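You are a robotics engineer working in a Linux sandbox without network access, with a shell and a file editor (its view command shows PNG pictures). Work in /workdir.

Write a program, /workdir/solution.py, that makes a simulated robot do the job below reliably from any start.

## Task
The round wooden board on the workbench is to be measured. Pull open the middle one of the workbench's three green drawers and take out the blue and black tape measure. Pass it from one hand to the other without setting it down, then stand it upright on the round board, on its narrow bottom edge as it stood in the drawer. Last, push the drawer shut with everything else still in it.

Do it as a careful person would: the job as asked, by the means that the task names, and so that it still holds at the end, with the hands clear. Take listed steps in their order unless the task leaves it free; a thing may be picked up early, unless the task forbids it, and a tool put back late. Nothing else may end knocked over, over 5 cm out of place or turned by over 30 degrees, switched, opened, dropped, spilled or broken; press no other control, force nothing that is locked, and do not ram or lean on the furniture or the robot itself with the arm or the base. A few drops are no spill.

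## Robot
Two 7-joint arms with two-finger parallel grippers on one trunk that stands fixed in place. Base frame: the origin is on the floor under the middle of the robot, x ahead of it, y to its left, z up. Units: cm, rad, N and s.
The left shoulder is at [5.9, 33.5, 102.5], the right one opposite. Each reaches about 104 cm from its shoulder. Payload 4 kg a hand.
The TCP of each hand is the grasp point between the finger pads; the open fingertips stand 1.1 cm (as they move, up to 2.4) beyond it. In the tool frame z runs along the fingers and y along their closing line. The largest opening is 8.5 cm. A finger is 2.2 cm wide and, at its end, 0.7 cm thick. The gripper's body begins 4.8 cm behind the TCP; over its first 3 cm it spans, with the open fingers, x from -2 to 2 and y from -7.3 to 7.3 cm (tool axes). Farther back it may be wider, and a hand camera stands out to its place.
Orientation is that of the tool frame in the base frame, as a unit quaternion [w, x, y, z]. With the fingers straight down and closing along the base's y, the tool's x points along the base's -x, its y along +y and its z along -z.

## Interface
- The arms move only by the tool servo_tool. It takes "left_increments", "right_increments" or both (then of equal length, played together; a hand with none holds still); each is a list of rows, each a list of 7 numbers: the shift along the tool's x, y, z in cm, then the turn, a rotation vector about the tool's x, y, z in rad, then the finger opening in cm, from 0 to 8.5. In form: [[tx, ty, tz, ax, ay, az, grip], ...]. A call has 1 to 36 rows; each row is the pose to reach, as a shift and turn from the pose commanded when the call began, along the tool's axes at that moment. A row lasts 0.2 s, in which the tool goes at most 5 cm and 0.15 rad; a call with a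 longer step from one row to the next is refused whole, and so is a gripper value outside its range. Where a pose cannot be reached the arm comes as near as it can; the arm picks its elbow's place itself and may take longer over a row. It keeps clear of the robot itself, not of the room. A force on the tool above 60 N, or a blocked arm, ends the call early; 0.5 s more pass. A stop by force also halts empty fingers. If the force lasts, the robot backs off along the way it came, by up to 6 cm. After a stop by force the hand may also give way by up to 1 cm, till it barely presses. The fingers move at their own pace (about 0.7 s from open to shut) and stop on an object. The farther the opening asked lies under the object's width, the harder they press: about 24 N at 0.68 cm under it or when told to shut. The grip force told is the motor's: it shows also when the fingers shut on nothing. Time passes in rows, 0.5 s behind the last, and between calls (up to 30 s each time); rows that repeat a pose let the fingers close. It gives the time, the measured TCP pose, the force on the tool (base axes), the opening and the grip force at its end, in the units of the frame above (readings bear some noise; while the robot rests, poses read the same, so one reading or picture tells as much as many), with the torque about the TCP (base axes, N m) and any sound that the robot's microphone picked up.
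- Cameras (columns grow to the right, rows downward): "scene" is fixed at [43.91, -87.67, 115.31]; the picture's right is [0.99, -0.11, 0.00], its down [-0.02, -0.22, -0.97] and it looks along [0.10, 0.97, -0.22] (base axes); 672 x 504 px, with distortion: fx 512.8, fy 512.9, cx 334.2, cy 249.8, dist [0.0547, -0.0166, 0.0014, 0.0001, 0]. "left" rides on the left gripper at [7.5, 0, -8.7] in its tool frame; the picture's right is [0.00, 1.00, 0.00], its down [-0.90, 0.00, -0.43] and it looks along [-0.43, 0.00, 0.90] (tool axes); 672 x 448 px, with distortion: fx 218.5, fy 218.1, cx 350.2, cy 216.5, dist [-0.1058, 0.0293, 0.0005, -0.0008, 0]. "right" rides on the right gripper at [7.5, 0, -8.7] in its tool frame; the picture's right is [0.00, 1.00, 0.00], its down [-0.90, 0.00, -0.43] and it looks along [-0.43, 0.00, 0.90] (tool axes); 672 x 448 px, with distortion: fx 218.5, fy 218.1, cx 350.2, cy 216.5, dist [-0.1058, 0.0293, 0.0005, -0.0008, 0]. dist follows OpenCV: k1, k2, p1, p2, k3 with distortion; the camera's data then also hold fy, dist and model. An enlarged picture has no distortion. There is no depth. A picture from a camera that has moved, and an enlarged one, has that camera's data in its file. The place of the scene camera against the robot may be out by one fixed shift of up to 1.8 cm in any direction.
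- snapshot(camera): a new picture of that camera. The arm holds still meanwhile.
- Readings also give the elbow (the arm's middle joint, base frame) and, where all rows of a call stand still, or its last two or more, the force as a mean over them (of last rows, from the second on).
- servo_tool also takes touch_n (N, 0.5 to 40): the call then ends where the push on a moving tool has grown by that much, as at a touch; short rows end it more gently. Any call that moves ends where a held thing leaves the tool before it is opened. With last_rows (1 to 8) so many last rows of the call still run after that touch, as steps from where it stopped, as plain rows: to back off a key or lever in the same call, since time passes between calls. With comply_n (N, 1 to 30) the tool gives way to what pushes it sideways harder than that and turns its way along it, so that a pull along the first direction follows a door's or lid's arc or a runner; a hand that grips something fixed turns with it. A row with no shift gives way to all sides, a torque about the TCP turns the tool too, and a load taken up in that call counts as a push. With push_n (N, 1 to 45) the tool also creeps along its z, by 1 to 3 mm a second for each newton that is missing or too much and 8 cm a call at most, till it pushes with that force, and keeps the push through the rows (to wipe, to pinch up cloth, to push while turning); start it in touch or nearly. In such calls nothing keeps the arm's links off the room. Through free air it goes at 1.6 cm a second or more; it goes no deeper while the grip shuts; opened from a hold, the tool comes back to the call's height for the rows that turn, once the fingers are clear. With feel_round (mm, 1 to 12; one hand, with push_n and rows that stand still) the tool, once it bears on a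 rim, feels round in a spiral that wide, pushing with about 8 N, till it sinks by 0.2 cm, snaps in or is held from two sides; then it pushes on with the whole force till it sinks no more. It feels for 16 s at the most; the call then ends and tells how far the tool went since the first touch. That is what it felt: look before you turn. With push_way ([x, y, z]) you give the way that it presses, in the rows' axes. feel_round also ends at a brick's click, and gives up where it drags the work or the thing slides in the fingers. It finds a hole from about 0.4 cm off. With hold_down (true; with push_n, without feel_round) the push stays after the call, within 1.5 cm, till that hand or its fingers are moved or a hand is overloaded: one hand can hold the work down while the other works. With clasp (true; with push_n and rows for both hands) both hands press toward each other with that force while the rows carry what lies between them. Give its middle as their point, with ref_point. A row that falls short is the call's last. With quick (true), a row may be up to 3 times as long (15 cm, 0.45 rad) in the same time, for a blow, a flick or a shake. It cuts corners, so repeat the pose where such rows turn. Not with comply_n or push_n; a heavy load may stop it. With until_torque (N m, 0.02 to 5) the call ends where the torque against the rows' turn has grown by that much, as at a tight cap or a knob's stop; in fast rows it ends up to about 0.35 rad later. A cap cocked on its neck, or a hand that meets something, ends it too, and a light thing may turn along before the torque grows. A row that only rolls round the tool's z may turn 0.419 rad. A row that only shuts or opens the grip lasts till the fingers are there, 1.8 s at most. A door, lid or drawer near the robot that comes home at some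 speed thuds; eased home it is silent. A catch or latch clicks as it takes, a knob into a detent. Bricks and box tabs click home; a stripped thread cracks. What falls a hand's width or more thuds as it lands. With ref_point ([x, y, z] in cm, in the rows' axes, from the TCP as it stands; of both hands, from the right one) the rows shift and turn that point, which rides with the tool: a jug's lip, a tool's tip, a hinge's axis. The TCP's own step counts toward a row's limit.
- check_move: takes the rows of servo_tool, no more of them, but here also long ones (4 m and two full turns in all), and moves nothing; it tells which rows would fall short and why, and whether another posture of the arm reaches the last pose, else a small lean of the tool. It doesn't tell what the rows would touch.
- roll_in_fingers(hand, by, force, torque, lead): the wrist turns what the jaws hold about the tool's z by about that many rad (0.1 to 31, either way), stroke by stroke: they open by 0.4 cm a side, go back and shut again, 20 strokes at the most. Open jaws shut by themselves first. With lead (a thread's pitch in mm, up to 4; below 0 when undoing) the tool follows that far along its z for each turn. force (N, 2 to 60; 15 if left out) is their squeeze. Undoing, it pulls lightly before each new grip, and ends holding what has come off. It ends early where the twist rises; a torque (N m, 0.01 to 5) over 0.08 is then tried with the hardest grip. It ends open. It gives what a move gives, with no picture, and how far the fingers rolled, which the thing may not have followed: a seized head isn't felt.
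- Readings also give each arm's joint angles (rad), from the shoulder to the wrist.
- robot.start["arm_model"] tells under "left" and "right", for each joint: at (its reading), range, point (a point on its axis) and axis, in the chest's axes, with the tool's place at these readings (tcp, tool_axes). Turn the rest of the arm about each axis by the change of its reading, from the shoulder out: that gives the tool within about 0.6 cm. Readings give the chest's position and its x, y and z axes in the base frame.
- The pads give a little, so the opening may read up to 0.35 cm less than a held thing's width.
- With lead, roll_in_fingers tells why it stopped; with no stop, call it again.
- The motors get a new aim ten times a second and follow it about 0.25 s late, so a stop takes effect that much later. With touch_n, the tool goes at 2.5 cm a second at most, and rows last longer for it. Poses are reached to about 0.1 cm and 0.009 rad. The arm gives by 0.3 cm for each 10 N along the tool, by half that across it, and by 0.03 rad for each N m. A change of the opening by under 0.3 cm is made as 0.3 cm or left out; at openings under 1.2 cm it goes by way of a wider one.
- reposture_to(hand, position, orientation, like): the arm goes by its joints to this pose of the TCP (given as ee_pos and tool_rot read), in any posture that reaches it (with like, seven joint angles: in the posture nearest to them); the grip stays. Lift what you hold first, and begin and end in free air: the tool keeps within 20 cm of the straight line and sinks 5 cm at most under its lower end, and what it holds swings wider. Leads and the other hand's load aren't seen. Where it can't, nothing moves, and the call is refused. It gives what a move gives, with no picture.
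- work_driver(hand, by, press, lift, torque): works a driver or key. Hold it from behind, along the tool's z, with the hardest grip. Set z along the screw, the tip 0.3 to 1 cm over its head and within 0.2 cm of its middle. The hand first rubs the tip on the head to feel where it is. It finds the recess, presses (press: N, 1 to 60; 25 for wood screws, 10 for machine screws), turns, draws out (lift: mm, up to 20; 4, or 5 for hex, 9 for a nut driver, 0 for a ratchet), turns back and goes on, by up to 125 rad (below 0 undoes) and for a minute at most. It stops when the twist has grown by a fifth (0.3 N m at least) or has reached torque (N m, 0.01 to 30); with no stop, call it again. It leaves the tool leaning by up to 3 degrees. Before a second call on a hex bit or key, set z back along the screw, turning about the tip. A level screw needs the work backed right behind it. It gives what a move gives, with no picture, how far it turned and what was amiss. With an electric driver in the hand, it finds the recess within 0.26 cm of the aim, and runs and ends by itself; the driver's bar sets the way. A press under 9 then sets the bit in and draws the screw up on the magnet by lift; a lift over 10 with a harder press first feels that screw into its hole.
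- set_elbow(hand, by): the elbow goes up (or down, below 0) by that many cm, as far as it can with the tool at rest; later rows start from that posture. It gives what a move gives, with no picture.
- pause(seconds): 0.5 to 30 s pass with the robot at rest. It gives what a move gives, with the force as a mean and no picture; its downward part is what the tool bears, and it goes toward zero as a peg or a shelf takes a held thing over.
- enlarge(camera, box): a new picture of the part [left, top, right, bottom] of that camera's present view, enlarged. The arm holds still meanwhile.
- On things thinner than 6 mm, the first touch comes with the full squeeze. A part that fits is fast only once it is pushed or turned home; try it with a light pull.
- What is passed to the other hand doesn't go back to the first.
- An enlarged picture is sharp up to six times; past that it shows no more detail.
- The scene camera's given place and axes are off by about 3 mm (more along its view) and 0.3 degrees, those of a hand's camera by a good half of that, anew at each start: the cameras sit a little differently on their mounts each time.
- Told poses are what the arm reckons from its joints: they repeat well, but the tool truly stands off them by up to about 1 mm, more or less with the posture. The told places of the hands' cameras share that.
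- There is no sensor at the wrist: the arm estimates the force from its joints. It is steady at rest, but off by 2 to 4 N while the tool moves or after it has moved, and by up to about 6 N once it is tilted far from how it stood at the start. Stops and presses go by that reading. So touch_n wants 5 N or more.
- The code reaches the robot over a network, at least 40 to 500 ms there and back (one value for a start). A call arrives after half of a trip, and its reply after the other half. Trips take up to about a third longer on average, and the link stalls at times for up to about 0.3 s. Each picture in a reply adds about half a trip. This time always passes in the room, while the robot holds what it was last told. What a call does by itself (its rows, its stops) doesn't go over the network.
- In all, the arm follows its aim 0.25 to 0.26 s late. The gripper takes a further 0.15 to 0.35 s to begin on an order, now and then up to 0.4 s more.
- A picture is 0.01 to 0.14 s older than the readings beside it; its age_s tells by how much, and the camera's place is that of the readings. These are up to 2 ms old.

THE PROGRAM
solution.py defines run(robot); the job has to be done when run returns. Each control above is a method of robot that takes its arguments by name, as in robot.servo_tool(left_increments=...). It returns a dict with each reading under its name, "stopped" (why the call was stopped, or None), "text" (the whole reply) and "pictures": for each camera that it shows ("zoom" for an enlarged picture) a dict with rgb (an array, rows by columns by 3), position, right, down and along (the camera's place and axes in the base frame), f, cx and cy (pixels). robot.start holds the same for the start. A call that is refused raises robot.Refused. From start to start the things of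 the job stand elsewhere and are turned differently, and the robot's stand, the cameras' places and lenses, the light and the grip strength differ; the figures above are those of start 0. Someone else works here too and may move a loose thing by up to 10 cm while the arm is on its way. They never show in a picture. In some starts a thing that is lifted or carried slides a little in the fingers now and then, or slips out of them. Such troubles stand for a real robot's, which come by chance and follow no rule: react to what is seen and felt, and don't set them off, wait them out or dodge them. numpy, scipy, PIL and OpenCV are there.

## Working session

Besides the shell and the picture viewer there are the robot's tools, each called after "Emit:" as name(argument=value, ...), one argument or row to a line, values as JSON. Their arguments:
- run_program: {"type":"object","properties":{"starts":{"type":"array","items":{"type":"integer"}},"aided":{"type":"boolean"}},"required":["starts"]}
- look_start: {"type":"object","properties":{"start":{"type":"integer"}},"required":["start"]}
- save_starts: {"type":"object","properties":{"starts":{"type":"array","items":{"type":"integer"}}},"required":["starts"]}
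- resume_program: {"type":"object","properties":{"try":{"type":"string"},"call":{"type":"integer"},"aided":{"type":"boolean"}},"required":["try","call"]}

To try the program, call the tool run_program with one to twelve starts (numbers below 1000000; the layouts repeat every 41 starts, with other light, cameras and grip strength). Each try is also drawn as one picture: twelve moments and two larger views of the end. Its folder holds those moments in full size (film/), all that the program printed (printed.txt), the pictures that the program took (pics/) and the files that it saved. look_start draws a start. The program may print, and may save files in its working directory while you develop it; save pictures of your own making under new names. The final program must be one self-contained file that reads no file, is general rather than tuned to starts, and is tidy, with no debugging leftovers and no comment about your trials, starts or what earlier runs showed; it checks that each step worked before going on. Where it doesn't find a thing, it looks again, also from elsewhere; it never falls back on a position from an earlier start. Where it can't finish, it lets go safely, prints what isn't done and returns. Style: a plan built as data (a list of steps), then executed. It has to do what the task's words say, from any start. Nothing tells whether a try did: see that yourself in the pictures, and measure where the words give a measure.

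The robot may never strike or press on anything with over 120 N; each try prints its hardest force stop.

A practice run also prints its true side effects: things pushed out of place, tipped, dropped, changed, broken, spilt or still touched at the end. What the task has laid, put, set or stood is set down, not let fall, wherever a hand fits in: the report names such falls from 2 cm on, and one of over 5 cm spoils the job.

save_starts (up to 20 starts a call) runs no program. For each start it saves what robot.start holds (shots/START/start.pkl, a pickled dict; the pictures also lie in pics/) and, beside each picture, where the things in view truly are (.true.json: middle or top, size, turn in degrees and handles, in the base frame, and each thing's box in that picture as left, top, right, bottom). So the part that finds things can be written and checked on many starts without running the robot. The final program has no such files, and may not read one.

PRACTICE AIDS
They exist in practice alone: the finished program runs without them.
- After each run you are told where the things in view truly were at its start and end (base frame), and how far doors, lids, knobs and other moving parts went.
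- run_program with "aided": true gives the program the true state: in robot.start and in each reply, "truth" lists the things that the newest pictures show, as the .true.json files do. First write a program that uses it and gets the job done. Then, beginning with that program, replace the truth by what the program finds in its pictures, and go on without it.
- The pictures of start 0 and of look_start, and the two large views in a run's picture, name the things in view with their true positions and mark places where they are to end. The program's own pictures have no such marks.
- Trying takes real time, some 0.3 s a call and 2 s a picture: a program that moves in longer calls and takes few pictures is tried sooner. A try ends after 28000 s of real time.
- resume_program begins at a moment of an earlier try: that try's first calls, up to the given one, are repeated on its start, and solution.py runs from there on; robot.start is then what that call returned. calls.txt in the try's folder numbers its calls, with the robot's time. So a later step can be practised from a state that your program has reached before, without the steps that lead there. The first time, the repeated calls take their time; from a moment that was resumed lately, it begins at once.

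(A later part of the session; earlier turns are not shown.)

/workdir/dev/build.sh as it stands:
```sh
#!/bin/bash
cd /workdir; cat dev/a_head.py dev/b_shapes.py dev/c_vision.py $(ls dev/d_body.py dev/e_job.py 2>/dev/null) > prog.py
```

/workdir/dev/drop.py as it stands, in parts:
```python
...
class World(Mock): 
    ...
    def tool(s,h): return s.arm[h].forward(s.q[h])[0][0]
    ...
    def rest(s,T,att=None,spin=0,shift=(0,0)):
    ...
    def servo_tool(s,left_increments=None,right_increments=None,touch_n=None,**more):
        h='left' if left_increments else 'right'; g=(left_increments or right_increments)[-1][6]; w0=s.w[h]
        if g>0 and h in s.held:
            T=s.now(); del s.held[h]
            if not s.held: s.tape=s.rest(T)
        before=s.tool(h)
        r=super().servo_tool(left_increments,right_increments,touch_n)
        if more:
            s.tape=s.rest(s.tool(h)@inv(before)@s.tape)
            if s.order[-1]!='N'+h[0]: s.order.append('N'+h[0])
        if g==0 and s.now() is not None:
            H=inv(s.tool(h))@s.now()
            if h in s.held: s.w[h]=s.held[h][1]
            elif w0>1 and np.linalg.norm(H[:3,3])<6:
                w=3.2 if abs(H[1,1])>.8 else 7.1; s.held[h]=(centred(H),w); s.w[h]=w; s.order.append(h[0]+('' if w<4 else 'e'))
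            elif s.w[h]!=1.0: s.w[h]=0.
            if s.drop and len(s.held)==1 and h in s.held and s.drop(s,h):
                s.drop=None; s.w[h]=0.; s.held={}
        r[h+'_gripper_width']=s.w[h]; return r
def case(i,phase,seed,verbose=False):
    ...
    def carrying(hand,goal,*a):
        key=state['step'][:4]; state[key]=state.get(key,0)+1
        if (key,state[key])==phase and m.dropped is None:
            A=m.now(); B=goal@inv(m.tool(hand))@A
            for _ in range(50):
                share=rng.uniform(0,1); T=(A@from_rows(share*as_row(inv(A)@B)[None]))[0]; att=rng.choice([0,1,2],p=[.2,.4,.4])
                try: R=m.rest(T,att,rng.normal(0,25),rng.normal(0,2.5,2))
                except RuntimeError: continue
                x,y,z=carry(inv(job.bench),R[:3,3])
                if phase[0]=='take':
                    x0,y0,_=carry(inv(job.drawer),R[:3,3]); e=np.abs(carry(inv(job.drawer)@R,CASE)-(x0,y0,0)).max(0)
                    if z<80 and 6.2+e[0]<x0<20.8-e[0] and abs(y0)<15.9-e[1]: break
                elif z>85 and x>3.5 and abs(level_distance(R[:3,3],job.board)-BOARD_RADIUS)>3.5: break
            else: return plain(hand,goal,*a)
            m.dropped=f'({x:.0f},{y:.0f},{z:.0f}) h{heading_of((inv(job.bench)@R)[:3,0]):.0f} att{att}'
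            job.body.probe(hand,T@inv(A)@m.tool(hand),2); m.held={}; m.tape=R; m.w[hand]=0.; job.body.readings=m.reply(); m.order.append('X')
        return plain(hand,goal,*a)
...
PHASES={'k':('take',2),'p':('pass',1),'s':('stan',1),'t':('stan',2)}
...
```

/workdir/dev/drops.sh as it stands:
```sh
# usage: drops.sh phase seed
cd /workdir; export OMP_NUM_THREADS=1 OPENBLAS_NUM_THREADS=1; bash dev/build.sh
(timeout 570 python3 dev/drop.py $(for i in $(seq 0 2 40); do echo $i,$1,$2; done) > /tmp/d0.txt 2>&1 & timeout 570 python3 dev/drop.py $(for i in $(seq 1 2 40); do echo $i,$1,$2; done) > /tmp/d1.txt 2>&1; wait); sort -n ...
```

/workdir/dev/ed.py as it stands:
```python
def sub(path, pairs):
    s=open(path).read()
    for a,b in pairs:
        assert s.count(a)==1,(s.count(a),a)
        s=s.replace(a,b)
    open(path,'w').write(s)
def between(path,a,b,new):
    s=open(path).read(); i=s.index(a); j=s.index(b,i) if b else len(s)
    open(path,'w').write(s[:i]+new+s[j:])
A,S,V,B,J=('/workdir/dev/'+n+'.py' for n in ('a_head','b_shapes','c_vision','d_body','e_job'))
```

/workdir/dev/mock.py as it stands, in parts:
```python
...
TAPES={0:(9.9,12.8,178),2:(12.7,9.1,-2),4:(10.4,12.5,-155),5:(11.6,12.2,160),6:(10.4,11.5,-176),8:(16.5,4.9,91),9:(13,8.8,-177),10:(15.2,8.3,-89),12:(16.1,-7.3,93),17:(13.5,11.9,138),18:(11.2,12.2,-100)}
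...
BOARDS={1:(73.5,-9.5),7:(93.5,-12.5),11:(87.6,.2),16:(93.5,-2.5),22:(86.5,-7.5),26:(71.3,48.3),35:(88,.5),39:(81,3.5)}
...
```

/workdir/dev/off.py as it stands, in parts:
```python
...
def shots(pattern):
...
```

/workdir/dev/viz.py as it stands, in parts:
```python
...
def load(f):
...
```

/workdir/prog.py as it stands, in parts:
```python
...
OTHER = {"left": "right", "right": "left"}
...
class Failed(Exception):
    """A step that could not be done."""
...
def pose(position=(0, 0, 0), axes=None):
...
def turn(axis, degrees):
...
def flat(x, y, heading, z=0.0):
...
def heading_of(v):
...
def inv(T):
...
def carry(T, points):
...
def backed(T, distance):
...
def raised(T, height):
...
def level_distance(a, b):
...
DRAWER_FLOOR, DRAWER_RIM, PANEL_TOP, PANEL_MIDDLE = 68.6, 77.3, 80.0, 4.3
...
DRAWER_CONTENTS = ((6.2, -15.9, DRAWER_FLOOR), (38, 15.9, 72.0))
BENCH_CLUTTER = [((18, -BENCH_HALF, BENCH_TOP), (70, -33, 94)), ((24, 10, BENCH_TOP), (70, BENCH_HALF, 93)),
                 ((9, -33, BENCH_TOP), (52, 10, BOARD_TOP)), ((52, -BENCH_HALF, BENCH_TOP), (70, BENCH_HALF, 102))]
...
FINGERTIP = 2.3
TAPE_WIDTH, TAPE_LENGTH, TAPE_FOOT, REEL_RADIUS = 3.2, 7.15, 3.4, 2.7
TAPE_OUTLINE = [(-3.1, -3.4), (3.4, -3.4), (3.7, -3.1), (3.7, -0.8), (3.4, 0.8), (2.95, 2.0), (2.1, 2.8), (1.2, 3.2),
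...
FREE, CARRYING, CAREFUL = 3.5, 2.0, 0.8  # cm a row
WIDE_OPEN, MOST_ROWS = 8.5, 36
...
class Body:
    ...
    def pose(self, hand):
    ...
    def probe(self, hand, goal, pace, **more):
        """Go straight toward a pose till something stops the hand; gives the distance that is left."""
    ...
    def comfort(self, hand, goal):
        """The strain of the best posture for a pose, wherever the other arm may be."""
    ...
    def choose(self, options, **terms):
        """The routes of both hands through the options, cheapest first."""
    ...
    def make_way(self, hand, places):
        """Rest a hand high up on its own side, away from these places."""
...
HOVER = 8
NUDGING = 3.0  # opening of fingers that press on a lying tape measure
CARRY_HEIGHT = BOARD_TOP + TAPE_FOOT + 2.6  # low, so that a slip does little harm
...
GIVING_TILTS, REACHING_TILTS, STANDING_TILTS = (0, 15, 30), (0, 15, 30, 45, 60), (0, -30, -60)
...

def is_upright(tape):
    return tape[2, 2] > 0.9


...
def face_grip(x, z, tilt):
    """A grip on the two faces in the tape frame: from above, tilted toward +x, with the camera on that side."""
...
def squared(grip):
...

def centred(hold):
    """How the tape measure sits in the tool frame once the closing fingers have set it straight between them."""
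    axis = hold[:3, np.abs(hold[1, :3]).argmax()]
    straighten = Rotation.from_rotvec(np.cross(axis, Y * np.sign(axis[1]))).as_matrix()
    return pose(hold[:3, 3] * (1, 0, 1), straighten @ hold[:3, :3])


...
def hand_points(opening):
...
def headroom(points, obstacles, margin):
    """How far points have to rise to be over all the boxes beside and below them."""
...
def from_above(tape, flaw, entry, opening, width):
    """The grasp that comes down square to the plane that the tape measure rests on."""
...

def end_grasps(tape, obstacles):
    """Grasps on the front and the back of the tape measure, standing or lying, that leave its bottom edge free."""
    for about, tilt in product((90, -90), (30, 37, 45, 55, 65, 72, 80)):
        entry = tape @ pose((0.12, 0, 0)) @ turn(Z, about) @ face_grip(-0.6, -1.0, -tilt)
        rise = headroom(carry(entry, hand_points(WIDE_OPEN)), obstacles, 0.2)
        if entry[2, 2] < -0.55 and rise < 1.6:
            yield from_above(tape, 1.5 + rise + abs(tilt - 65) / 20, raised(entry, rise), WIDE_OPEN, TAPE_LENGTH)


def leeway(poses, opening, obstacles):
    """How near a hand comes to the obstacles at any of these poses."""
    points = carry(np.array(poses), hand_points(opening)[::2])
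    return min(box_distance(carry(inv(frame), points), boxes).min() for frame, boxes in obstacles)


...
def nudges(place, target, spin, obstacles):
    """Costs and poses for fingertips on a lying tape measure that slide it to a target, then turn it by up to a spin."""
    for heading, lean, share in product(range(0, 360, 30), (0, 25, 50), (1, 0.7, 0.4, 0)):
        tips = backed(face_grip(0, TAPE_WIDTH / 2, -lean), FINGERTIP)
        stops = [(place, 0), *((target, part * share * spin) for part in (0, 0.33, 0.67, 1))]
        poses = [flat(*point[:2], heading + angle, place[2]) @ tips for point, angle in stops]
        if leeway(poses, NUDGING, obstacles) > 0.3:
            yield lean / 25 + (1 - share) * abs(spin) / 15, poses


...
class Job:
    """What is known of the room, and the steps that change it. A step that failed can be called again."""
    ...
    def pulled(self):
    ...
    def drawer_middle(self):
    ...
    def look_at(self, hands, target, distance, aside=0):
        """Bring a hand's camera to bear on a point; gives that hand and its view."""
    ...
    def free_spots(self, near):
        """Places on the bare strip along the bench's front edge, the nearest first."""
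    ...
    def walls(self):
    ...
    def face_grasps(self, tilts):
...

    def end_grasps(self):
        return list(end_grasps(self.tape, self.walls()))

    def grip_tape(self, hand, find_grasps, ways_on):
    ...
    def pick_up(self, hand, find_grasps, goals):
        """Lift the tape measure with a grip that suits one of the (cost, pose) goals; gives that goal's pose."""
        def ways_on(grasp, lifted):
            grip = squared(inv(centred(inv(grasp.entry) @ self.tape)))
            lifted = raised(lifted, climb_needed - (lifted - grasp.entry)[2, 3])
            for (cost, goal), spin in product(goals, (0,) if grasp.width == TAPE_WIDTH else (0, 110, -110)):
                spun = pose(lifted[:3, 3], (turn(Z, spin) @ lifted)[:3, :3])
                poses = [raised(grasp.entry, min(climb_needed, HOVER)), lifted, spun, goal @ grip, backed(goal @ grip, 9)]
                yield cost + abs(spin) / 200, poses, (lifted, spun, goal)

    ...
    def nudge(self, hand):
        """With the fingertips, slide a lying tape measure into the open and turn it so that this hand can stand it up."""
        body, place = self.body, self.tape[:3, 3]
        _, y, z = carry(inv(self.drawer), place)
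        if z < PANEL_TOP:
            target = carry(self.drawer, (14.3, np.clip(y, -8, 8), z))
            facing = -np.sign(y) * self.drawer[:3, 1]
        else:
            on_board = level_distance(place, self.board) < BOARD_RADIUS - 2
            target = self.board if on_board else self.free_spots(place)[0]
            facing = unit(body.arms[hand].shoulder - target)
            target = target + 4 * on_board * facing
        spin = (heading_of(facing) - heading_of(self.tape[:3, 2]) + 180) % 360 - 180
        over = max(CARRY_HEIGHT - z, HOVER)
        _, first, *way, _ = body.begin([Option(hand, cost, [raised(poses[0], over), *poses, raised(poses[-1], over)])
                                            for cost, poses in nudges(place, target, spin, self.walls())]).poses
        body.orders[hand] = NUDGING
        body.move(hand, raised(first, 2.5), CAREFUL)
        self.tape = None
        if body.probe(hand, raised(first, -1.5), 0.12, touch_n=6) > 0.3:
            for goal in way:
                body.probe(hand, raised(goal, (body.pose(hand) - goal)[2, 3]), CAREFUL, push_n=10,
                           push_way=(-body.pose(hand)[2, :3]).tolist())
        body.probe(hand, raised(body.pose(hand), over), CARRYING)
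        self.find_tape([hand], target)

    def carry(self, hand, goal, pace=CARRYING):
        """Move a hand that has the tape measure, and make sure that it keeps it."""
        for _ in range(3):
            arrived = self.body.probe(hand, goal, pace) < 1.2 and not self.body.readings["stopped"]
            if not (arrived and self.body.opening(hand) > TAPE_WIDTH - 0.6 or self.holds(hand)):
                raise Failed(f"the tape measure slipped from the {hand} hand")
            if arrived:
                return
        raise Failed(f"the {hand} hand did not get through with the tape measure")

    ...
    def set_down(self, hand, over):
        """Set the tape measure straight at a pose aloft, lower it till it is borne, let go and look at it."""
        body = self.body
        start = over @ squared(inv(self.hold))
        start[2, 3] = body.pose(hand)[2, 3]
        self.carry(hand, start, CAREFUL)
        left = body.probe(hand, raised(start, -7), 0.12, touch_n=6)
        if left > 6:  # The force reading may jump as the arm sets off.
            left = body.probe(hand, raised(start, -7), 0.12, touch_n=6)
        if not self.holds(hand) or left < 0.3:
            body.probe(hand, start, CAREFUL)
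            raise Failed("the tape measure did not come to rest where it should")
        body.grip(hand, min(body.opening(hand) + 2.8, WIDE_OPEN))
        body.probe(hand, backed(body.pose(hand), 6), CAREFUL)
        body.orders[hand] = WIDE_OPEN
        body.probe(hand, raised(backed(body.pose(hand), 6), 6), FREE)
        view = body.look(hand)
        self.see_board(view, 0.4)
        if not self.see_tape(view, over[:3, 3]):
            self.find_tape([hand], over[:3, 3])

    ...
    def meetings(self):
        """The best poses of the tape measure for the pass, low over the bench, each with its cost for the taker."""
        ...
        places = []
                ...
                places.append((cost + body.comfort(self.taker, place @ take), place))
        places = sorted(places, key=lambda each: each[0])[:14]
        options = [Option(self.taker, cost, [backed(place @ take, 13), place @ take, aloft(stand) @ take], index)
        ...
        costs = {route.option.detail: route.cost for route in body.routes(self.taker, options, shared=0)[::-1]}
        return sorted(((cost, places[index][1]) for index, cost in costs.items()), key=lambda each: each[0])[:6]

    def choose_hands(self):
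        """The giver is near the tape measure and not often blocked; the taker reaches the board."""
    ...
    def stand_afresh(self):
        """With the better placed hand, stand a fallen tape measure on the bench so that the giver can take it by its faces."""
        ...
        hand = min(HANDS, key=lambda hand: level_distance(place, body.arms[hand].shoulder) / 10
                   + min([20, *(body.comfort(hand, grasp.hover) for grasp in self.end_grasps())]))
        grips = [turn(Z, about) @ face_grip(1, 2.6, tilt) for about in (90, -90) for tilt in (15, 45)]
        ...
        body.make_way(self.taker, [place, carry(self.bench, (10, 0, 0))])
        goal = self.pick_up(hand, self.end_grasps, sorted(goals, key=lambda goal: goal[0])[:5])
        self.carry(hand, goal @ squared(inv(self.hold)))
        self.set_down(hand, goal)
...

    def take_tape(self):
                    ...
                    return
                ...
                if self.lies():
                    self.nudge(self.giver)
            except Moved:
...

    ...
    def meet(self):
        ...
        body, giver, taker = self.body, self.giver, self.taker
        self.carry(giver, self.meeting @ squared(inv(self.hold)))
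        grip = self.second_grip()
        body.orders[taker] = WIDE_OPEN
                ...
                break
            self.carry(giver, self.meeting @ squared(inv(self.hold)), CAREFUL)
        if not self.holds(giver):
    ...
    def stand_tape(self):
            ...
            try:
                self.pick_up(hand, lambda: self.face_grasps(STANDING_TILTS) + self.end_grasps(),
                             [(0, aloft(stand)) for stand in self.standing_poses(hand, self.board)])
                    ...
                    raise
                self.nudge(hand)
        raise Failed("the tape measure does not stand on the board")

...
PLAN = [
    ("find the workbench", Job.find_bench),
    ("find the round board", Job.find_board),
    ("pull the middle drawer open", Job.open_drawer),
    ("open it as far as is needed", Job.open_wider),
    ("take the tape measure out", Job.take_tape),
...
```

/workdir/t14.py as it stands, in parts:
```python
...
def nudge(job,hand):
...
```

View /workdir/m.png

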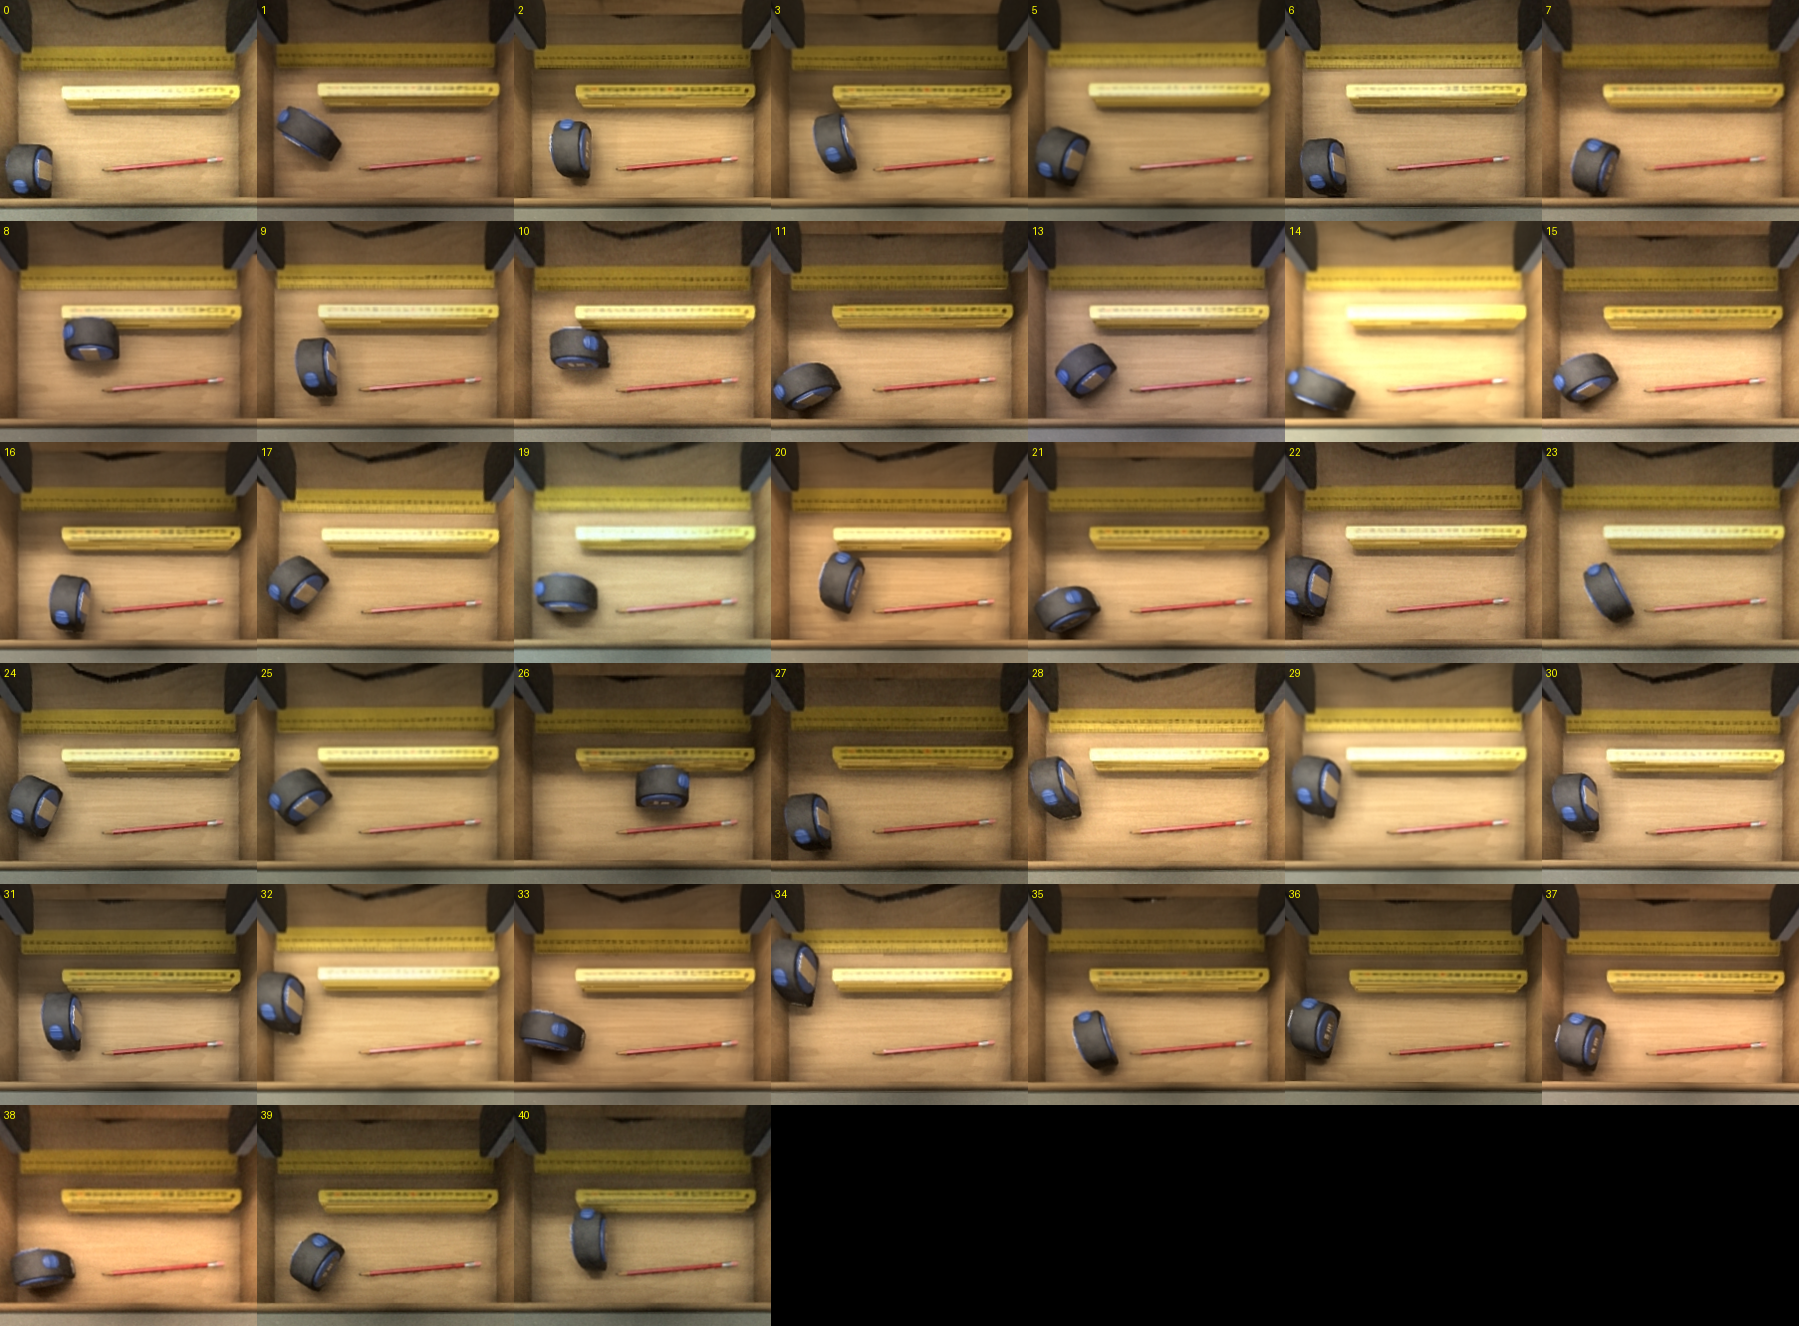

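```bash
cd /workdir; python3 - <<'E'
import pickle,sys
sys.path[:0]=['/workdir']
from prog import *
np.set_printoptions(precision=2,suppress=True)
S=pickle.load(open('runs/026_start20/shots.pkl','rb'))
for s in (S[1],S[2],S[-8],S[-9]):
    D=s['known']['drawer']; print(s['n'])
    for k,t in s['truth'].items():
        if 'centre' in t: print('  ',k,carry(inv(D),t['centre']),t.get('size'),t.get('yaw'))
E
```

```text
15
   measuring drawer [20.61 -0.45 71.5 ] None None
   tape measure [13.87  7.11 71.9 ] [7.2, 3.2, 6.7] -19.0
   cherry cheese board [ 48.89 -16.51  86.  ] [19.8, 19.8, 2.0] 60.0
   folding rule [20.23 -3.45 70.3 ] [23.5, 1.7, 3.4] 90.0
   pencil [11.24 -5.5  69.  ] [17.2, 0.8, 0.8] 95.0
   ruler [26.71 -0.42 68.7 ] [31.2, 3.4, 0.3] 90.0
   outside callipers [34.71 -0.98 68.9 ] [19.2, 4.8, 0.7] 90.0
   calliper leg [38.22 -2.77 68.9 ] None None
18
   measuring drawer [20.54 -0.27 71.5 ] None None
   tape measure [13.8  7.3 71.9] [7.2, 3.2, 6.7] -19.0
   cherry cheese board [ 48.82 -16.34  86.  ] [19.8, 19.8, 2.0] 60.0
   folding rule [20.16 -3.27 70.3 ] [23.5, 1.7, 3.4] 90.0
   pencil [11.16 -5.32 69.  ] [17.2, 0.8, 0.8] 95.0
   ruler [26.64 -0.24 68.7 ] [31.2, 3.4, 0.3] 90.0
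93
   measuring drawer [20.54 -0.27 71.5 ] None None
   tape measure [14.52  3.3  70.2 ] [7.2, 3.2, 6.7] -18.0
   cherry cheese board [ 48.82 -16.34  86.  ] [19.8, 19.8, 2.0] 60.0
   folding rule [20.56 -3.27 70.3 ] [23.5, 1.7, 3.4] 88.0
   pencil [10.37 -5.52 69.  ] [17.2, 0.8, 0.8] 102.0
   ruler [26.64 -0.24 68.7 ] [31.2, 3.4, 0.3] 90.0
   outside callipers [34.64 -0.81 68.9 ] [19.2, 4.8, 0.7] 90.0
   calliper leg [38.15 -2.59 68.9 ] None None
90
   measuring drawer [20.54 -0.27 71.5 ] None None
   tape measure [14.52  3.3  70.2 ] [7.2, 3.2, 6.7] -18.0
   cherry cheese board [ 48.82 -16.34  86.  ] [19.8, 19.8, 2.0] 60.0
   pencil [10.37 -5.52 69.  ] [17.2, 0.8, 0.8] 102.0
   folding rule [20.56 -3.27 70.3 ] [23.5, 1.7, 3.4] 88.0
   ruler [26.64 -0.24 68.7 ] [31.2, 3.4, 0.3] 90.0
   outside callipers [34.64 -0.81 68.9 ] [19.2, 4.8, 0.7] 90.0
   calliper leg [38.15 -2.59 68.9 ] None None
```

```bash
cd /workdir; export OMP_NUM_THREADS=1 OPENBLAS_NUM_THREADS=1; python3 - <<'E'
import sys; sys.path.insert(0,'dev')
from ed import *
sub(S,[("""BENCH_CLUTTER =""","""FOLDING_RULE = ((19.2, -15.9, DRAWER_FLOOR), (21.2, 8.6, 72.0))
BENCH_CLUTTER =""")])
sub(J,[("return list(end_grasps(self.tape, self.walls()))","return list(end_grasps(self.tape, [*self.walls(), (self.drawer, [FOLDING_RULE])]))"),
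("NUDGING = 3.0 ","NUDGING = 4.6 ")])
E
bash dev/build.sh; cat > t18.py <<'E'
import sys,copy
sys.path[:0]=['/workdir','/workdir/dev']
from drop import *
class Stop(Exception): pass
def sweep(i,places):
    m=World(i); job=Job(m); m.job=job
    def see_tape(view,e=None):
        job.tape=job.drawer@flat(*TAPES[i],DRAWER_FLOOR+TAPE_FOOT); return True
    def see_board(*a): job.board=BOARDS[i]; return True
    job.see_tape=see_tape; job.see_board=see_board; job.see_drawer=lambda *a:True
    for n,s in PLAN[:4]: s(job)
    job.choose_hands(); giver=job.giver; job.body.make_way(job.taker,[job.tape[:3,3], carry(job.bench, (10, 0, 0))]); job.look_at([giver],job.drawer_middle(),33)
    job.body.make_way=lambda *a:0
    def begin(options,**k): raise Stop(job.body.choose(options)[0].cost)
    job.body.begin=begin
    for x,y in places:
        out=[]
        for top in range(0,360,30):
            job.tape=job.drawer@flat(x,y,top+90,DRAWER_FLOOR+1.6)@turn(X,90); job.giver=giver; job.taker=OTHER[giver]
            assert abs((heading_of((inv(job.drawer)@job.tape)[:3,2])-top+180)%360-180)<1
            if not job.end_grasps(): out.append('   . '); continue
            try: job.stand_afresh()
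            except Stop as e: out.append(f'{job.giver[0]}{e.args[0]:4.1f}')
            except Blocked: out.append('   B ')
        print(f'{i:2d} s={job.pulled():.0f}',(x,y),' '.join(out),flush=True)
print(' '*20+' '.join(f'{t:5d}' for t in range(0,360,30)))
for i in sys.argv[1:]: sweep(int(i),[(13.6,6.0),(13.6,0.0)])
E
(timeout 560 python3 t18.py 3 20 10 14 > /tmp/a.txt & timeout 560 python3 t18.py 26 13 0 29 > /tmp/b.txt; wait); cat /tmp/a.txt /tmp/b.txt
```

```text
                        0    30    60    90   120   150   180   210   240   270   300   330
 3 s=23 (13.6, 6.0)    .     .     .     .     .     .     .     .     .     .  l 5.3    . 
 3 s=23 (13.6, 0.0)    .     .     .     .     .     .     .     .     .     .     B     . 
20 s=28 (13.6, 6.0) l 3.4 l 3.6    .     .     .     .     .     .     .     .  l 2.7 l 3.3
20 s=28 (13.6, 0.0) l 3.6 l 3.7 l 3.3    .     .     .     .     .     .     .  l 2.8 l 3.5
10 s=28 (13.6, 6.0)    B     B     .     .     .     .     .     .     .     .     B     B 
10 s=28 (13.6, 0.0)    B     B     B     .     .     .     .     .     .     .     B     B 
14 s=30 (13.6, 6.0) l 8.5 l 8.5    .     .     .     .     .     .     .     .  l 8.1 l 8.2
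14 s=30 (13.6, 0.0) l 5.0 l 5.5    B     .     .     .     .     .     .     .  l 4.0 l 4.4
                        0    30    60    90   120   150   180   210   240   270   300   330
26 s=23 (13.6, 6.0)    .     .     .     .     .     .     .     .     .     .     B     . 
26 s=23 (13.6, 0.0)    .     .     .     .     .     .     .     .     .     .     B     . 
13 s=29 (13.6, 6.0)    B     B     .     .     .     .     .     .     .     .     B     B 
13 s=29 (13.6, 0.0)    B     B     B     .     .     .     .     .     .     .     B     B 
 0 s=28 (13.6, 6.0) l 3.4 l 3.6    .     .     .     .     .     .     .     .  l 2.8 l 3.2
 0 s=28 (13.6, 0.0)    B     B     B     .     .     .     .     .     .     .     B     B 
29 s=30 (13.6, 6.0) l 3.4 l 3.2    .     .     .     .     .     .     .     .  l 2.7 l 2.9
29 s=30 (13.6, 0.0) l 3.4 l 3.3 l 3.3    .     .     .     .     .     .     .  l 2.7 l 2.9
```

```bash
cd /workdir; export OMP_NUM_THREADS=1 OPENBLAS_NUM_THREADS=1; python3 - <<'E'
import sys; sys.path.insert(0,'dev')
from ed import *
between(J,"def end_grasps(tape, obstacles):","def leeway(",'''def edge_grasps(tape, rolls, obstacles):
    """Grasps on two opposite edges of the tape measure; with no roll about its y, they leave its bottom edge free."""
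    for roll, about, tilt in product(rolls, (90, -90), (30, 37, 45, 55, 65, 72, 80)):
        spot, width = ((0, 0, 0), TAPE_HEIGHT) if roll % 180 else ((0.12, 0, -1), TAPE_LENGTH)
        entry = tape @ pose(spot) @ turn(Y, roll) @ turn(Z, about) @ face_grip(-0.6, 0, -tilt)
        rise = headroom(carry(entry, hand_points(WIDE_OPEN)), obstacles, 0.2) if entry[2, 2] < -0.55 else np.inf
        if rise < 1.6:
            yield from_above(tape, 1.5 + rise + abs(tilt - 65) / 20, raised(entry, rise), WIDE_OPEN, width)


''')
sub(S,[("TAPE_WIDTH, TAPE_LENGTH, TAPE_FOOT, REEL_RADIUS = 3.2, 7.15, 3.4, 2.7","TAPE_WIDTH, TAPE_LENGTH, TAPE_HEIGHT, TAPE_FOOT, REEL_RADIUS = 3.2, 7.15, 6.7, 3.4, 2.7")])
sub(J,[
('''    def end_grasps(self):
        return list(end_grasps(self.tape, [*self.walls(), (self.drawer, [FOLDING_RULE])]))
''','''    def edge_grasps(self, rolls=(0,)):
        return list(edge_grasps(self.tape, rolls, [*self.walls(), (self.drawer, [FOLDING_RULE])]))
'''),
("for grasp in self.end_grasps())]))","for grasp in self.edge_grasps())]))"),
("self.pick_up(hand, self.end_grasps, sorted","self.pick_up(hand, self.edge_grasps, sorted"),
("self.face_grasps(STANDING_TILTS) + self.end_grasps(),","self.face_grasps(STANDING_TILTS) + self.edge_grasps(),"),
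('''def centred(hold):''','''def holding(goal, hold):
    """The tool pose that puts a held tape measure at a goal; one that is not to lie is squared to the hand."""
    return goal @ (squared(inv(hold)) if goal[2, 2] > 0.5 else inv(hold))


def centred(hold):'''),
('''            grip = squared(inv(centred(inv(grasp.entry) @ self.tape)))
            lifted''','''            hold = centred(inv(grasp.entry) @ self.tape)
            lifted'''),
('''                poses = [raised(grasp.entry, min(climb_needed, HOVER)), lifted, spun, goal @ grip, backed(goal @ grip, 9)]
''','''                end = holding(goal, hold)
                poses = [raised(grasp.entry, min(climb_needed, HOVER)), lifted, spun, end, backed(end, 9)]
'''),
("        start = over @ squared(inv(self.hold))\n","        start = holding(over, self.hold)\n"),
('''        left = body.probe(hand, raised(start, -7), 0.12, touch_n=6)
        if left > 6:  # The force reading may jump as the arm sets off.
            left = body.probe(hand, raised(start, -7), 0.12, touch_n=6)
''','''        left = body.probe(hand, raised(start, -8), 0.12, touch_n=6)
        if left > 7:  # The force reading may jump as the arm sets off.
            left = body.probe(hand, raised(start, -8), 0.12, touch_n=6)
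'''),
("self.carry(hand, goal @ squared(inv(self.hold)))","self.carry(hand, holding(goal, self.hold))"),
("        self.carry(giver, self.meeting @ squared(inv(self.hold)))\n","        self.carry(giver, holding(self.meeting, self.hold))\n"),
("self.carry(giver, self.meeting @ squared(inv(self.hold)), CAREFUL)","self.carry(giver, holding(self.meeting, self.hold), CAREFUL)"),
("                    self.nudge(self.giver)","                    self.lay_afresh(self.giver)"),
("                self.nudge(hand)\n        raise Failed(\"the tape measure does not stand","                self.lay_afresh(hand)\n        raise Failed(\"the tape measure does not stand"),
("product(range(0, 360, 30), (0, 25, 50), (1, 0.7, 0.4, 0))","product(range(0, 360, 30), (0, 25, 50), (1, 0.5, 0))"),
('''        """With the fingertips, slide a lying tape measure into the open and turn it so that this hand can stand it up."""''',
 '''        """With the fingertips, slide a lying tape measure into the open and turn an edge of it toward this hand."""'''),
('''            target = carry(self.drawer, (14.3, np.clip(y, -8, 8), z))
            facing = -np.sign(y) * self.drawer[:3, 1]
''','''            target, facing = carry(self.drawer, (13.7, np.clip(y, -6.5, 6.5), z)), self.drawer[:3, 0]
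'''),
("spin = (heading_of(facing) - heading_of(self.tape[:3, 2]) + 180) % 360 - 180","spin = (heading_of(facing) - heading_of(self.tape[:3, 2]) + 45) % 90 - 45"),
('''    def carry(self, hand, goal, pace=CARRYING):''','''    def lay_afresh(self, hand):
        """Lay a lying tape measure on the bare bench with its top toward this hand, which can then stand it up."""
        body, place, goals = self.body, self.tape[:3, 3], []
        for spot, aside in product(self.free_spots(place)[:4], (0, -40, 40)):
            facing = heading_of(body.arms[hand].shoulder - spot) + aside
            goal = flat(*spot[:2], facing + 90, CARRY_HEIGHT) @ turn(X, 90) @ turn(Z, 180 * (self.tape[2, 1] < 0))
            later = flat(*spot[:2], facing + 180, spot[2] + 2) @ face_grip(0, 0, -45)
            goals.append((body.comfort(hand, later) + abs(aside) / 40 + level_distance(spot, place) / 30, goal))
        try:
            goal = self.pick_up(hand, lambda: self.edge_grasps((0, 90, 180, 270)), cheapest(goals, 5))
        except Blocked:
            return self.nudge(hand)
        self.carry(hand, holding(goal, self.hold))
        self.set_down(hand, goal)

    def carry(self, hand, goal, pace=CARRYING):'''),
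("sorted(goals, key=lambda goal: goal[0])[:5]","cheapest(goals, 5)"),
("places = sorted(places, key=lambda each: each[0])[:14]","places = cheapest(places, 14)"),
("return sorted(((cost, places[index][1]) for index, cost in costs.items()), key=lambda each: each[0])[:6]","return cheapest([(cost, places[index][1]) for index, cost in costs.items()], 6)"),
('''def is_upright(tape):''','''def cheapest(choices, count):
    """The best few of some (cost, choice) pairs."""
    return sorted(choices, key=lambda pair: pair[0])[:count]


def is_upright(tape):'''),
])
E
bash dev/build.sh; sed -i 's/job.end_grasps()/job.edge_grasps()/' t14.py t18.py; python3 - <<'E'
s=open('/workdir/dev/drop.py').read()
s=s.replace("w=3.2 if abs(H[1,1])>.8 else 7.1; s.held[h]=(centred(H),w); s.w[h]=w; s.order.append(h[0]+('' if w<4 else 'e'))","w=3.2 if abs(H[1,1])>.8 else 7.1 if abs(H[1,0])>.8 else 6.7; s.held[h]=(centred(H),w); s.w[h]=w; s.order.append(h[0]+('' if w<4 else 'e' if w>7 else 'z'))")
s=s.replace("if z<80 and 6.2+e[0]<x0<20.8-e[0] and abs(y0)<15.9-e[1]: break","if z<80 and 6.2+e[0]<x0<(19.3 if y0-e[1]<8.5 else 26)-e[0] and abs(y0)<15.9-e[1]: break")
s=s.replace("""            s.tape=s.rest(s.tool(h)@inv(before)@s.tape)
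""","""            new=s.rest(s.tool(h)@inv(before)@s.tape); sp=(heading_of(new[:3,0])-heading_of(s.tape[:3,0])+180)%360-180
            s.tape=pose(new[:3,3],(turn(Z,.3*sp)@s.tape)[:3,:3])
""")
open('/workdir/dev/drop.py','w').write(s)
E
bash dev/drops.sh k 0
```

```text
0  0 ok (-19,9,72) h120 att0 l X l r take:F n=54 cpu=13
1  0 ok (-14,9,70) h42 att1 l X le l r take:F n=71 cpu=17
2  0 ok (-9,8,72) h17 att0 l X l r take:F n=58 cpu=14
3  0 ok (-11,7,70) h-159 att1 l X lz le l r take:F n=85 cpu=20
4  0 ok (-16,8,70) h-113 att1 l X Nl le le l r take:F take:B short left [ 0.    1.09  0.1   0.01 -0.09  2.21  0.02] n=138 cpu=40
5  0 ok (-19,9,72) h159 att0 l X l r take:F n=56 cpu=13
6  0 ok (-19,10,70) h163 att2 l X Nl lz le l r take:F short left [0.36 1.08 0.22 0.03 0.27 2.1  1.54] n=97 cpu=22
7  0 ok (-12,10,72) h-49 att0 l X l r take:F n=55 cpu=13
8  0 ok (-16,4,70) h127 att1 l X le l r take:F n=82 cpu=17
9  0 ok (-18,7,70) h-171 att2 l X lz le l r take:F n=88 cpu=21
10  0 ok (-13,6,70) h-98 att1 r X Nl le le l r take:F take:B short left [ 0.36  1.06  0.32  0.16 -0.17  2.06  0.71] n=137 cpu=40
11  0 ok (-11,7,72) h117 att0 l X r l take:F n=58 cpu=14
12  0 FAIL (-17,-8,70) h79 att2 l X Nr take:F take:B take:B take:B take:B take:B n=279 cpu=118
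13  0 ok (-17,7,70) h121 att1 l X re l r take:F n=76 cpu=13
14  0 ok (-18,12,72) h27 att0 l X l r take:F n=56 cpu=11
15  0 FAIL (-11,9,70) h104 att1 l X Nl Nr take:F take:B take:B take:B take:B take:B n=278 cpu=59
16  0 ok (-11,7,70) h-159 att2 l X Nl le r l take:F n=82 cpu=16
17  0 ok (-20,7,72) h125 att0 l X l r take:F n=55 cpu=14
18  0 ok (-11,9,70) h-54 att2 l X Nl le l r take:F n=85 cpu=17
19  0 FAIL (-19,12,70) h100 att2 l X Nl take:F take:B take:B take:B take:B take:B n=281 cpu=111
20  0 ok (-13,9,70) h16 att1 l X le l r take:F n=68 cpu=18
21  0 ok (-9,12,70) h-107 att2 l X lz le r l take:F n=89 cpu=20
22  0 ok (-16,9,70) h-157 att2 le l X Nl le r l take:F n=93 cpu=23
23  0 ok (-13,10,70) h43 att1 l X le l r take:F n=73 cpu=16
24  0 ok (-15,11,70) h130 att1 l X lz le r l take:F n=89 cpu=19
25  0 ok (-14,10,70) h119 att1 l X lz le r l take:F n=89 cpu=22
26  0 ok (-10,1,70) h-132 att1 r X Nl lz le r l take:F n=105 cpu=20
27  0 ok (-13,9,72) h-144 att0 r X r l take:F n=55 cpu=13
28  0 ok (-15,12,70) h-174 att2 le l X le l r take:F n=93 cpu=21
29  0 ok (-15,11,70) h121 att1 l X lz le r l take:F n=99 cpu=21
30  0 ok (-15,11,70) h161 att1 l X Nl lz le l r take:F n=96 cpu=21
31  0 ok (-11,10,72) h-165 att0 l X l r take:F n=58 cpu=13
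32  0 ok (-19,8,70) h-174 att2 le l X Nl lz le l r take:F n=118 cpu=27
33  0 ok (-15,8,70) h-84 att1 l X Nl le le l r take:F short left [ 0.33  1.09  0.32 -0.   -0.19  2.19  0.7 ] n=99 cpu=22
34  0 ok (-10,13,72) h-169 att0 le l X le l r take:F n=86 cpu=20
35  0 ok (-10,9,70) h17 att1 r X le l r take:F n=70 cpu=15
36  0 FAIL (-13,11,70) h-13 att1 le l X Nl Nr take:F take:B take:B take:B take:B take:B n=291 cpu=63
37  0 FAIL (-11,8,70) h15 att2 l X Nl take:F take:B take:B take:B take:B take:B n=277 cpu=56
38  0 ok (-10,10,72) h-47 att0 l X l r take:F n=56 cpu=13
39  0 ok (-13,10,72) h16 att0 l X l r take:F n=58 cpu=13
```

```bash
cd /workdir; export OMP_NUM_THREADS=1 OPENBLAS_NUM_THREADS=1; cat > t15.py <<'E'
import sys
sys.path[:0]=['/workdir','/workdir/dev']
import drop, prog
from prog import *
plain=Job.pick_up; n=[0]
def pick_up(job,hand,find,goals):
    n[0]+=1
    if n[0]>int(sys.argv[2]): raise SystemExit
    sh=job.body.arms[hand].shoulder
    gs=sorted(find(),key=lambda g:g.flaw+job.body.comfort(hand,g.hover))
    T=inv(job.drawer)@job.tape
    print('pick',sys._getframe(1).f_code.co_name,hand,'drawer',T[:3,3],'x',round(heading_of(T[:3,0])),'top',round(heading_of(T[:3,2])),'dist',level_distance(job.tape[:3,3],sh).round(),'goals',[round(float(g[0]),1) for g in goals],'margin',round(job.body.least_margin,3),'s',round(job.pulled()))
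    print('  ',len(gs),' '.join(f'{g.width}/{g.flaw:.1f}/{job.body.comfort(hand,g.hover):.1f}/{job.body.comfort(hand,g.entry):.1f}/p{np.degrees(np.arcsin(-g.entry[2,2])):.0f}h{heading_of((inv(job.drawer)@g.entry)[:3,2]):.0f}' for g in gs[:6]))
    try: out=plain(job,hand,find,goals)
    except Failed as e: print('   ->',repr(e)); raise
    G=inv(job.bench)@out; print('   goal',G[:3,3],round(heading_of(G[:3,0])))
    return out
Job.pick_up=pick_up
i,p,s=sys.argv[1].split(',')
m=drop.case(int(i),drop.PHASES[p],int(s))
E
(for c in 12 15 19; do echo == $c; timeout 180 python3 t15.py $c,k,0 5; done > /tmp/a.txt 2>&1 & for c in 36 37 4; do echo == $c; timeout 180 python3 t15.py $c,k,0 6; done > /tmp/b.txt 2>&1; wait); cat /tmp/a.txt /tmp/b.txt
```

```text
== 12
pick take_tape left drawer [16.1 -7.3 72. ] x 93 top 0 dist 56.0 goals [2.1, 2.4, 2.7, 2.8, 3.1, 3.1] margin 0.15 s 30
   30 3.2/0.2/0.0/0.0/p90h0 3.2/0.2/0.0/0.0/p75h-87 3.2/0.2/0.0/0.0/p60h-87 3.2/0.2/0.0/0.0/p90h0 3.2/0.2/0.0/0.1/p75h93 3.2/0.2/0.4/0.4/p60h93
   -> Failed('the tape measure slipped from the left hand')
pick stand_afresh right drawer [12.72 -7.66 70.2 ] x 79 top 169 dist 48.0 goals [0.9, 0.9, 0.9, 1.0, 1.0] margin 0.15 s 30
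   0 
   -> Blocked('no clear way for the arm')
pick lay_afresh right drawer [12.72 -7.66 70.2 ] x 79 top 169 dist 48.0 goals [1.0, 1.0, 1.3, 1.5, 1.9] margin 0.15 s 30
   2 7.15/1.9/0.0/0.1/p72h169 7.15/2.2/0.0/0.0/p80h169
   -> Blocked('no clear way for the arm')
pick stand_afresh right drawer [13.7 -6.5 70.2] x 83 top 173 dist 49.0 goals [1.0, 1.0, 1.0, 1.0, 1.0] margin 0.15 s 30
   0 
   -> Blocked('no clear way for the arm')
pick lay_afresh right drawer [13.7 -6.5 70.2] x 83 top 173 dist 49.0 goals [1.0, 1.0, 1.2, 1.4, 1.9] margin 0.15 s 30
   3 7.15/1.5/0.0/1.3/p65h173 7.15/1.9/0.0/0.4/p72h173 7.15/2.2/0.0/0.0/p80h173
   -> Blocked('no clear way for the arm')
== 15
pick take_tape left drawer [11.48 11.14 72.  ] x 119 top 0 dist 45.0 goals [1.6, 1.7, 2.0, 2.1, 2.4, 2.5] margin 0.15 s 23
   20 3.2/0.2/0.0/0.2/p75h119 3.2/0.3/0.0/0.0/p90h0 3.2/0.4/0.0/1.4/p60h119 3.2/1.2/0.0/0.0/p90h0 3.2/1.5/0.0/0.1/p85h-151 3.2/1.5/0.0/0.5/p74h137
   -> Failed('the tape measure slipped from the left hand')
pick stand_afresh left drawer [11.68  9.11 70.2 ] x 104 top 14 dist 46.0 goals [0.7, 0.7, 0.7, 0.7, 0.7] margin 0.15 s 23
   0 
   -> Blocked('no clear way for the arm')
pick lay_afresh left drawer [11.68  9.11 70.2 ] x 104 top 14 dist 46.0 goals [0.7, 0.7, 0.9, 1.5, 1.7] margin 0.15 s 23
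   0 
   -> Blocked('no clear way for the arm')
pick stand_afresh right drawer [13.7  6.5 70.2] x 100 top 10 dist 49.0 goals [0.6, 0.6, 0.6, 0.6, 0.6] margin 0.15 s 23
   0 
   -> Blocked('no clear way for the arm')
pick lay_afresh right drawer [13.7  6.5 70.2] x 100 top 10 dist 49.0 goals [0.6, 0.6, 0.9, 1.2, 1.6] margin 0.15 s 23
   0 
   -> Blocked('no clear way for the arm')
== 19
pick take_tape left drawer [12.   9.9 72. ] x 90 top 0 dist 39.0 goals [2.8, 2.9, 3.0, 3.0, 3.0, 3.1] margin 0.15 s 30
   28 3.2/0.3/0.0/0.0/p90h0 3.2/0.3/0.0/0.0/p90h0 3.2/0.4/0.0/0.0/p75h-90 3.2/0.4/0.0/0.0/p75h90 3.2/0.6/0.0/0.0/p60h-90 3.2/0.6/0.0/0.0/p60h90
   -> Failed('the tape measure slipped from the left hand')
pick stand_afresh left drawer [10.46 11.58 70.2 ] x 100 top -170 dist 37.0 goals [0.9, 0.9, 0.9, 0.9, 0.9] margin 0.15 s 30
   0 
   -> Blocked('no clear way for the arm')
pick lay_afresh left drawer [10.46 11.58 70.2 ] x 100 top -170 dist 37.0 goals [0.9, 0.9, 1.0, 1.1, 1.9] margin 0.15 s 30
   0 
   -> Blocked('no clear way for the arm')
pick stand_afresh left drawer [13.7  6.5 70.2] x 97 top -173 dist 41.0 goals [0.8, 0.8, 0.8, 0.9, 0.9] margin 0.15 s 30
   0 
   -> Blocked('no clear way for the arm')
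pick lay_afresh left drawer [13.7  6.5 70.2] x 97 top -173 dist 41.0 goals [0.8, 0.9, 0.9, 1.0, 1.8] margin 0.15 s 30
   3 7.15/1.5/0.0/1.2/p65h-173 7.15/1.9/0.0/0.3/p72h-173 7.15/2.2/0.0/0.0/p80h-173
   -> Blocked('no clear way for the arm')
== 36
pick take_tape left drawer [13.17 10.97 72.  ] x -13 top 0 dist 46.0 goals [1.8, 1.8, 2.1, 2.3, 2.6, 2.6] margin 0.15 s 24
   18 3.2/0.6/0.0/0.0/p90h0 3.2/1.0/0.0/0.0/p90h0 3.2/1.5/0.0/0.0/p85h77 3.2/1.7/0.0/0.0/p85h77 3.2/1.7/0.0/0.0/p75h-13 3.2/2.0/0.0/0.0/p74h5
   -> Failed('the tape measure slipped from the left hand')
pick stand_afresh left drawer [10.92 11.4  70.2 ] x -13 top -103 dist 44.0 goals [0.7, 0.7, 0.7, 0.7, 0.7] margin 0.15 s 24
   0 
   -> Blocked('no clear way for the arm')
pick lay_afresh left drawer [10.92 11.4  70.2 ] x -13 top -103 dist 44.0 goals [0.7, 0.7, 0.9, 0.9, 1.7] margin 0.15 s 24
   0 
   -> Blocked('no clear way for the arm')
pick stand_afresh right drawer [13.7  6.5 70.2] x -13 top -103 dist 48.0 goals [0.6, 0.6, 0.6, 0.7, 0.7] margin 0.15 s 24
   0 
   -> Blocked('no clear way for the arm')
pick lay_afresh right drawer [13.7  6.5 70.2] x -13 top -103 dist 48.0 goals [0.6, 0.7, 0.7, 0.9, 1.6] margin 0.15 s 24
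   0 
   -> Blocked('no clear way for the arm')
pick stand_afresh right drawer [13.7  6.5 70.2] x -9 top -99 dist 48.0 goals [0.6, 0.6, 0.6, 0.7, 0.7] margin 0.15 s 24
   0 
   -> Blocked('no clear way for the arm')
== 37
pick take_tape left drawer [11.45 11.7  72.  ] x -13 top 0 dist 41.0 goals [1.5, 1.9, 2.0, 2.3, 2.5, 2.5] margin 0.15 s 23
   15 3.2/1.2/0.0/0.0/p90h0 3.2/1.6/0.0/0.0/p90h0 3.2/1.8/0.0/0.0/p85h77 3.2/2.1/0.0/0.0/p85h77 3.2/2.6/0.0/0.2/p75h-13 3.2/2.8/0.0/0.0/p80h77
   -> Failed('the tape measure slipped from the left hand')
pick stand_afresh left drawer [11.51  8.35 70.2 ] x 15 top 105 dist 43.0 goals [0.7, 0.7, 0.7, 0.7, 0.7] margin 0.15 s 23
   0 
   -> Blocked('no clear way for the arm')
pick lay_afresh left drawer [11.51  8.35 70.2 ] x 15 top 105 dist 43.0 goals [0.7, 0.7, 1.1, 1.6, 1.7] margin 0.15 s 23
   0 
   -> Blocked('no clear way for the arm')
pick stand_afresh left drawer [13.7  6.5 70.2] x 10 top 100 dist 46.0 goals [0.6, 0.6, 0.6, 0.6, 0.6] margin 0.15 s 23
   0 
   -> Blocked('no clear way for the arm')
pick lay_afresh left drawer [13.7  6.5 70.2] x 10 top 100 dist 46.0 goals [0.6, 0.6, 1.1, 1.6, 1.6] margin 0.15 s 23
   0 
   -> Blocked('no clear way for the arm')
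pick stand_afresh left drawer [13.7  6.5 70.2] x 7 top 97 dist 46.0 goals [0.6, 0.6, 0.6, 0.6, 0.6] margin 0.15 s 23
   0 
   -> Blocked('no clear way for the arm')
== 4
pick take_tape left drawer [10.4 12.5 72. ] x -155 top 0 dist 35.0 goals [1.8, 2.0, 2.3, 2.4, 2.5, 2.5] margin 0.15 s 28
   8 3.2/1.9/0.0/0.1/p90h0 3.2/2.4/0.0/0.0/p85h115 3.2/3.1/0.0/0.0/p80h115 3.2/3.3/0.0/0.0/p90h0 3.2/4.8/0.0/0.2/p85h-65 3.2/5.1/0.0/0.0/p75h-155
   -> Failed('the tape measure slipped from the left hand')
pick stand_afresh left drawer [12.19  8.13 70.2 ] x -113 top 157 dist 39.0 goals [0.8, 0.8, 0.8, 0.8, 0.8] margin 0.15 s 28
   0 
   -> Blocked('no clear way for the arm')
pick lay_afresh left drawer [12.19  8.13 70.2 ] x -113 top 157 dist 39.0 goals [0.8, 0.8, 0.9, 1.0, 1.8] margin 0.15 s 28
   3 7.15/1.5/0.0/1.1/p65h157 7.15/1.9/0.0/0.3/p72h157 7.15/2.2/0.0/0.0/p80h157
   -> Blocked('no clear way for the arm')
pick stand_afresh left drawer [13.7  6.5 70.2] x -106 top 164 dist 41.0 goals [0.7, 0.7, 0.7, 0.8, 0.8] margin 0.15 s 28
   0 
   -> Blocked('no clear way for the arm')
pick lay_afresh left drawer [13.7  6.5 70.2] x -106 top 164 dist 41.0 goals [0.7, 0.8, 0.8, 1.0, 1.7] margin 0.15 s 28
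   2 7.15/1.9/0.0/1.0/p72h164 7.15/2.2/0.0/0.2/p80h164
   -> Blocked('no clear way for the arm')
pick stand_afresh left drawer [13.7  6.5 70.2] x -101 top 169 dist 41.0 goals [0.7, 0.7, 0.7, 0.7, 0.7] margin 0.15 s 28
   0 
   -> Blocked('no clear way for the arm')
```

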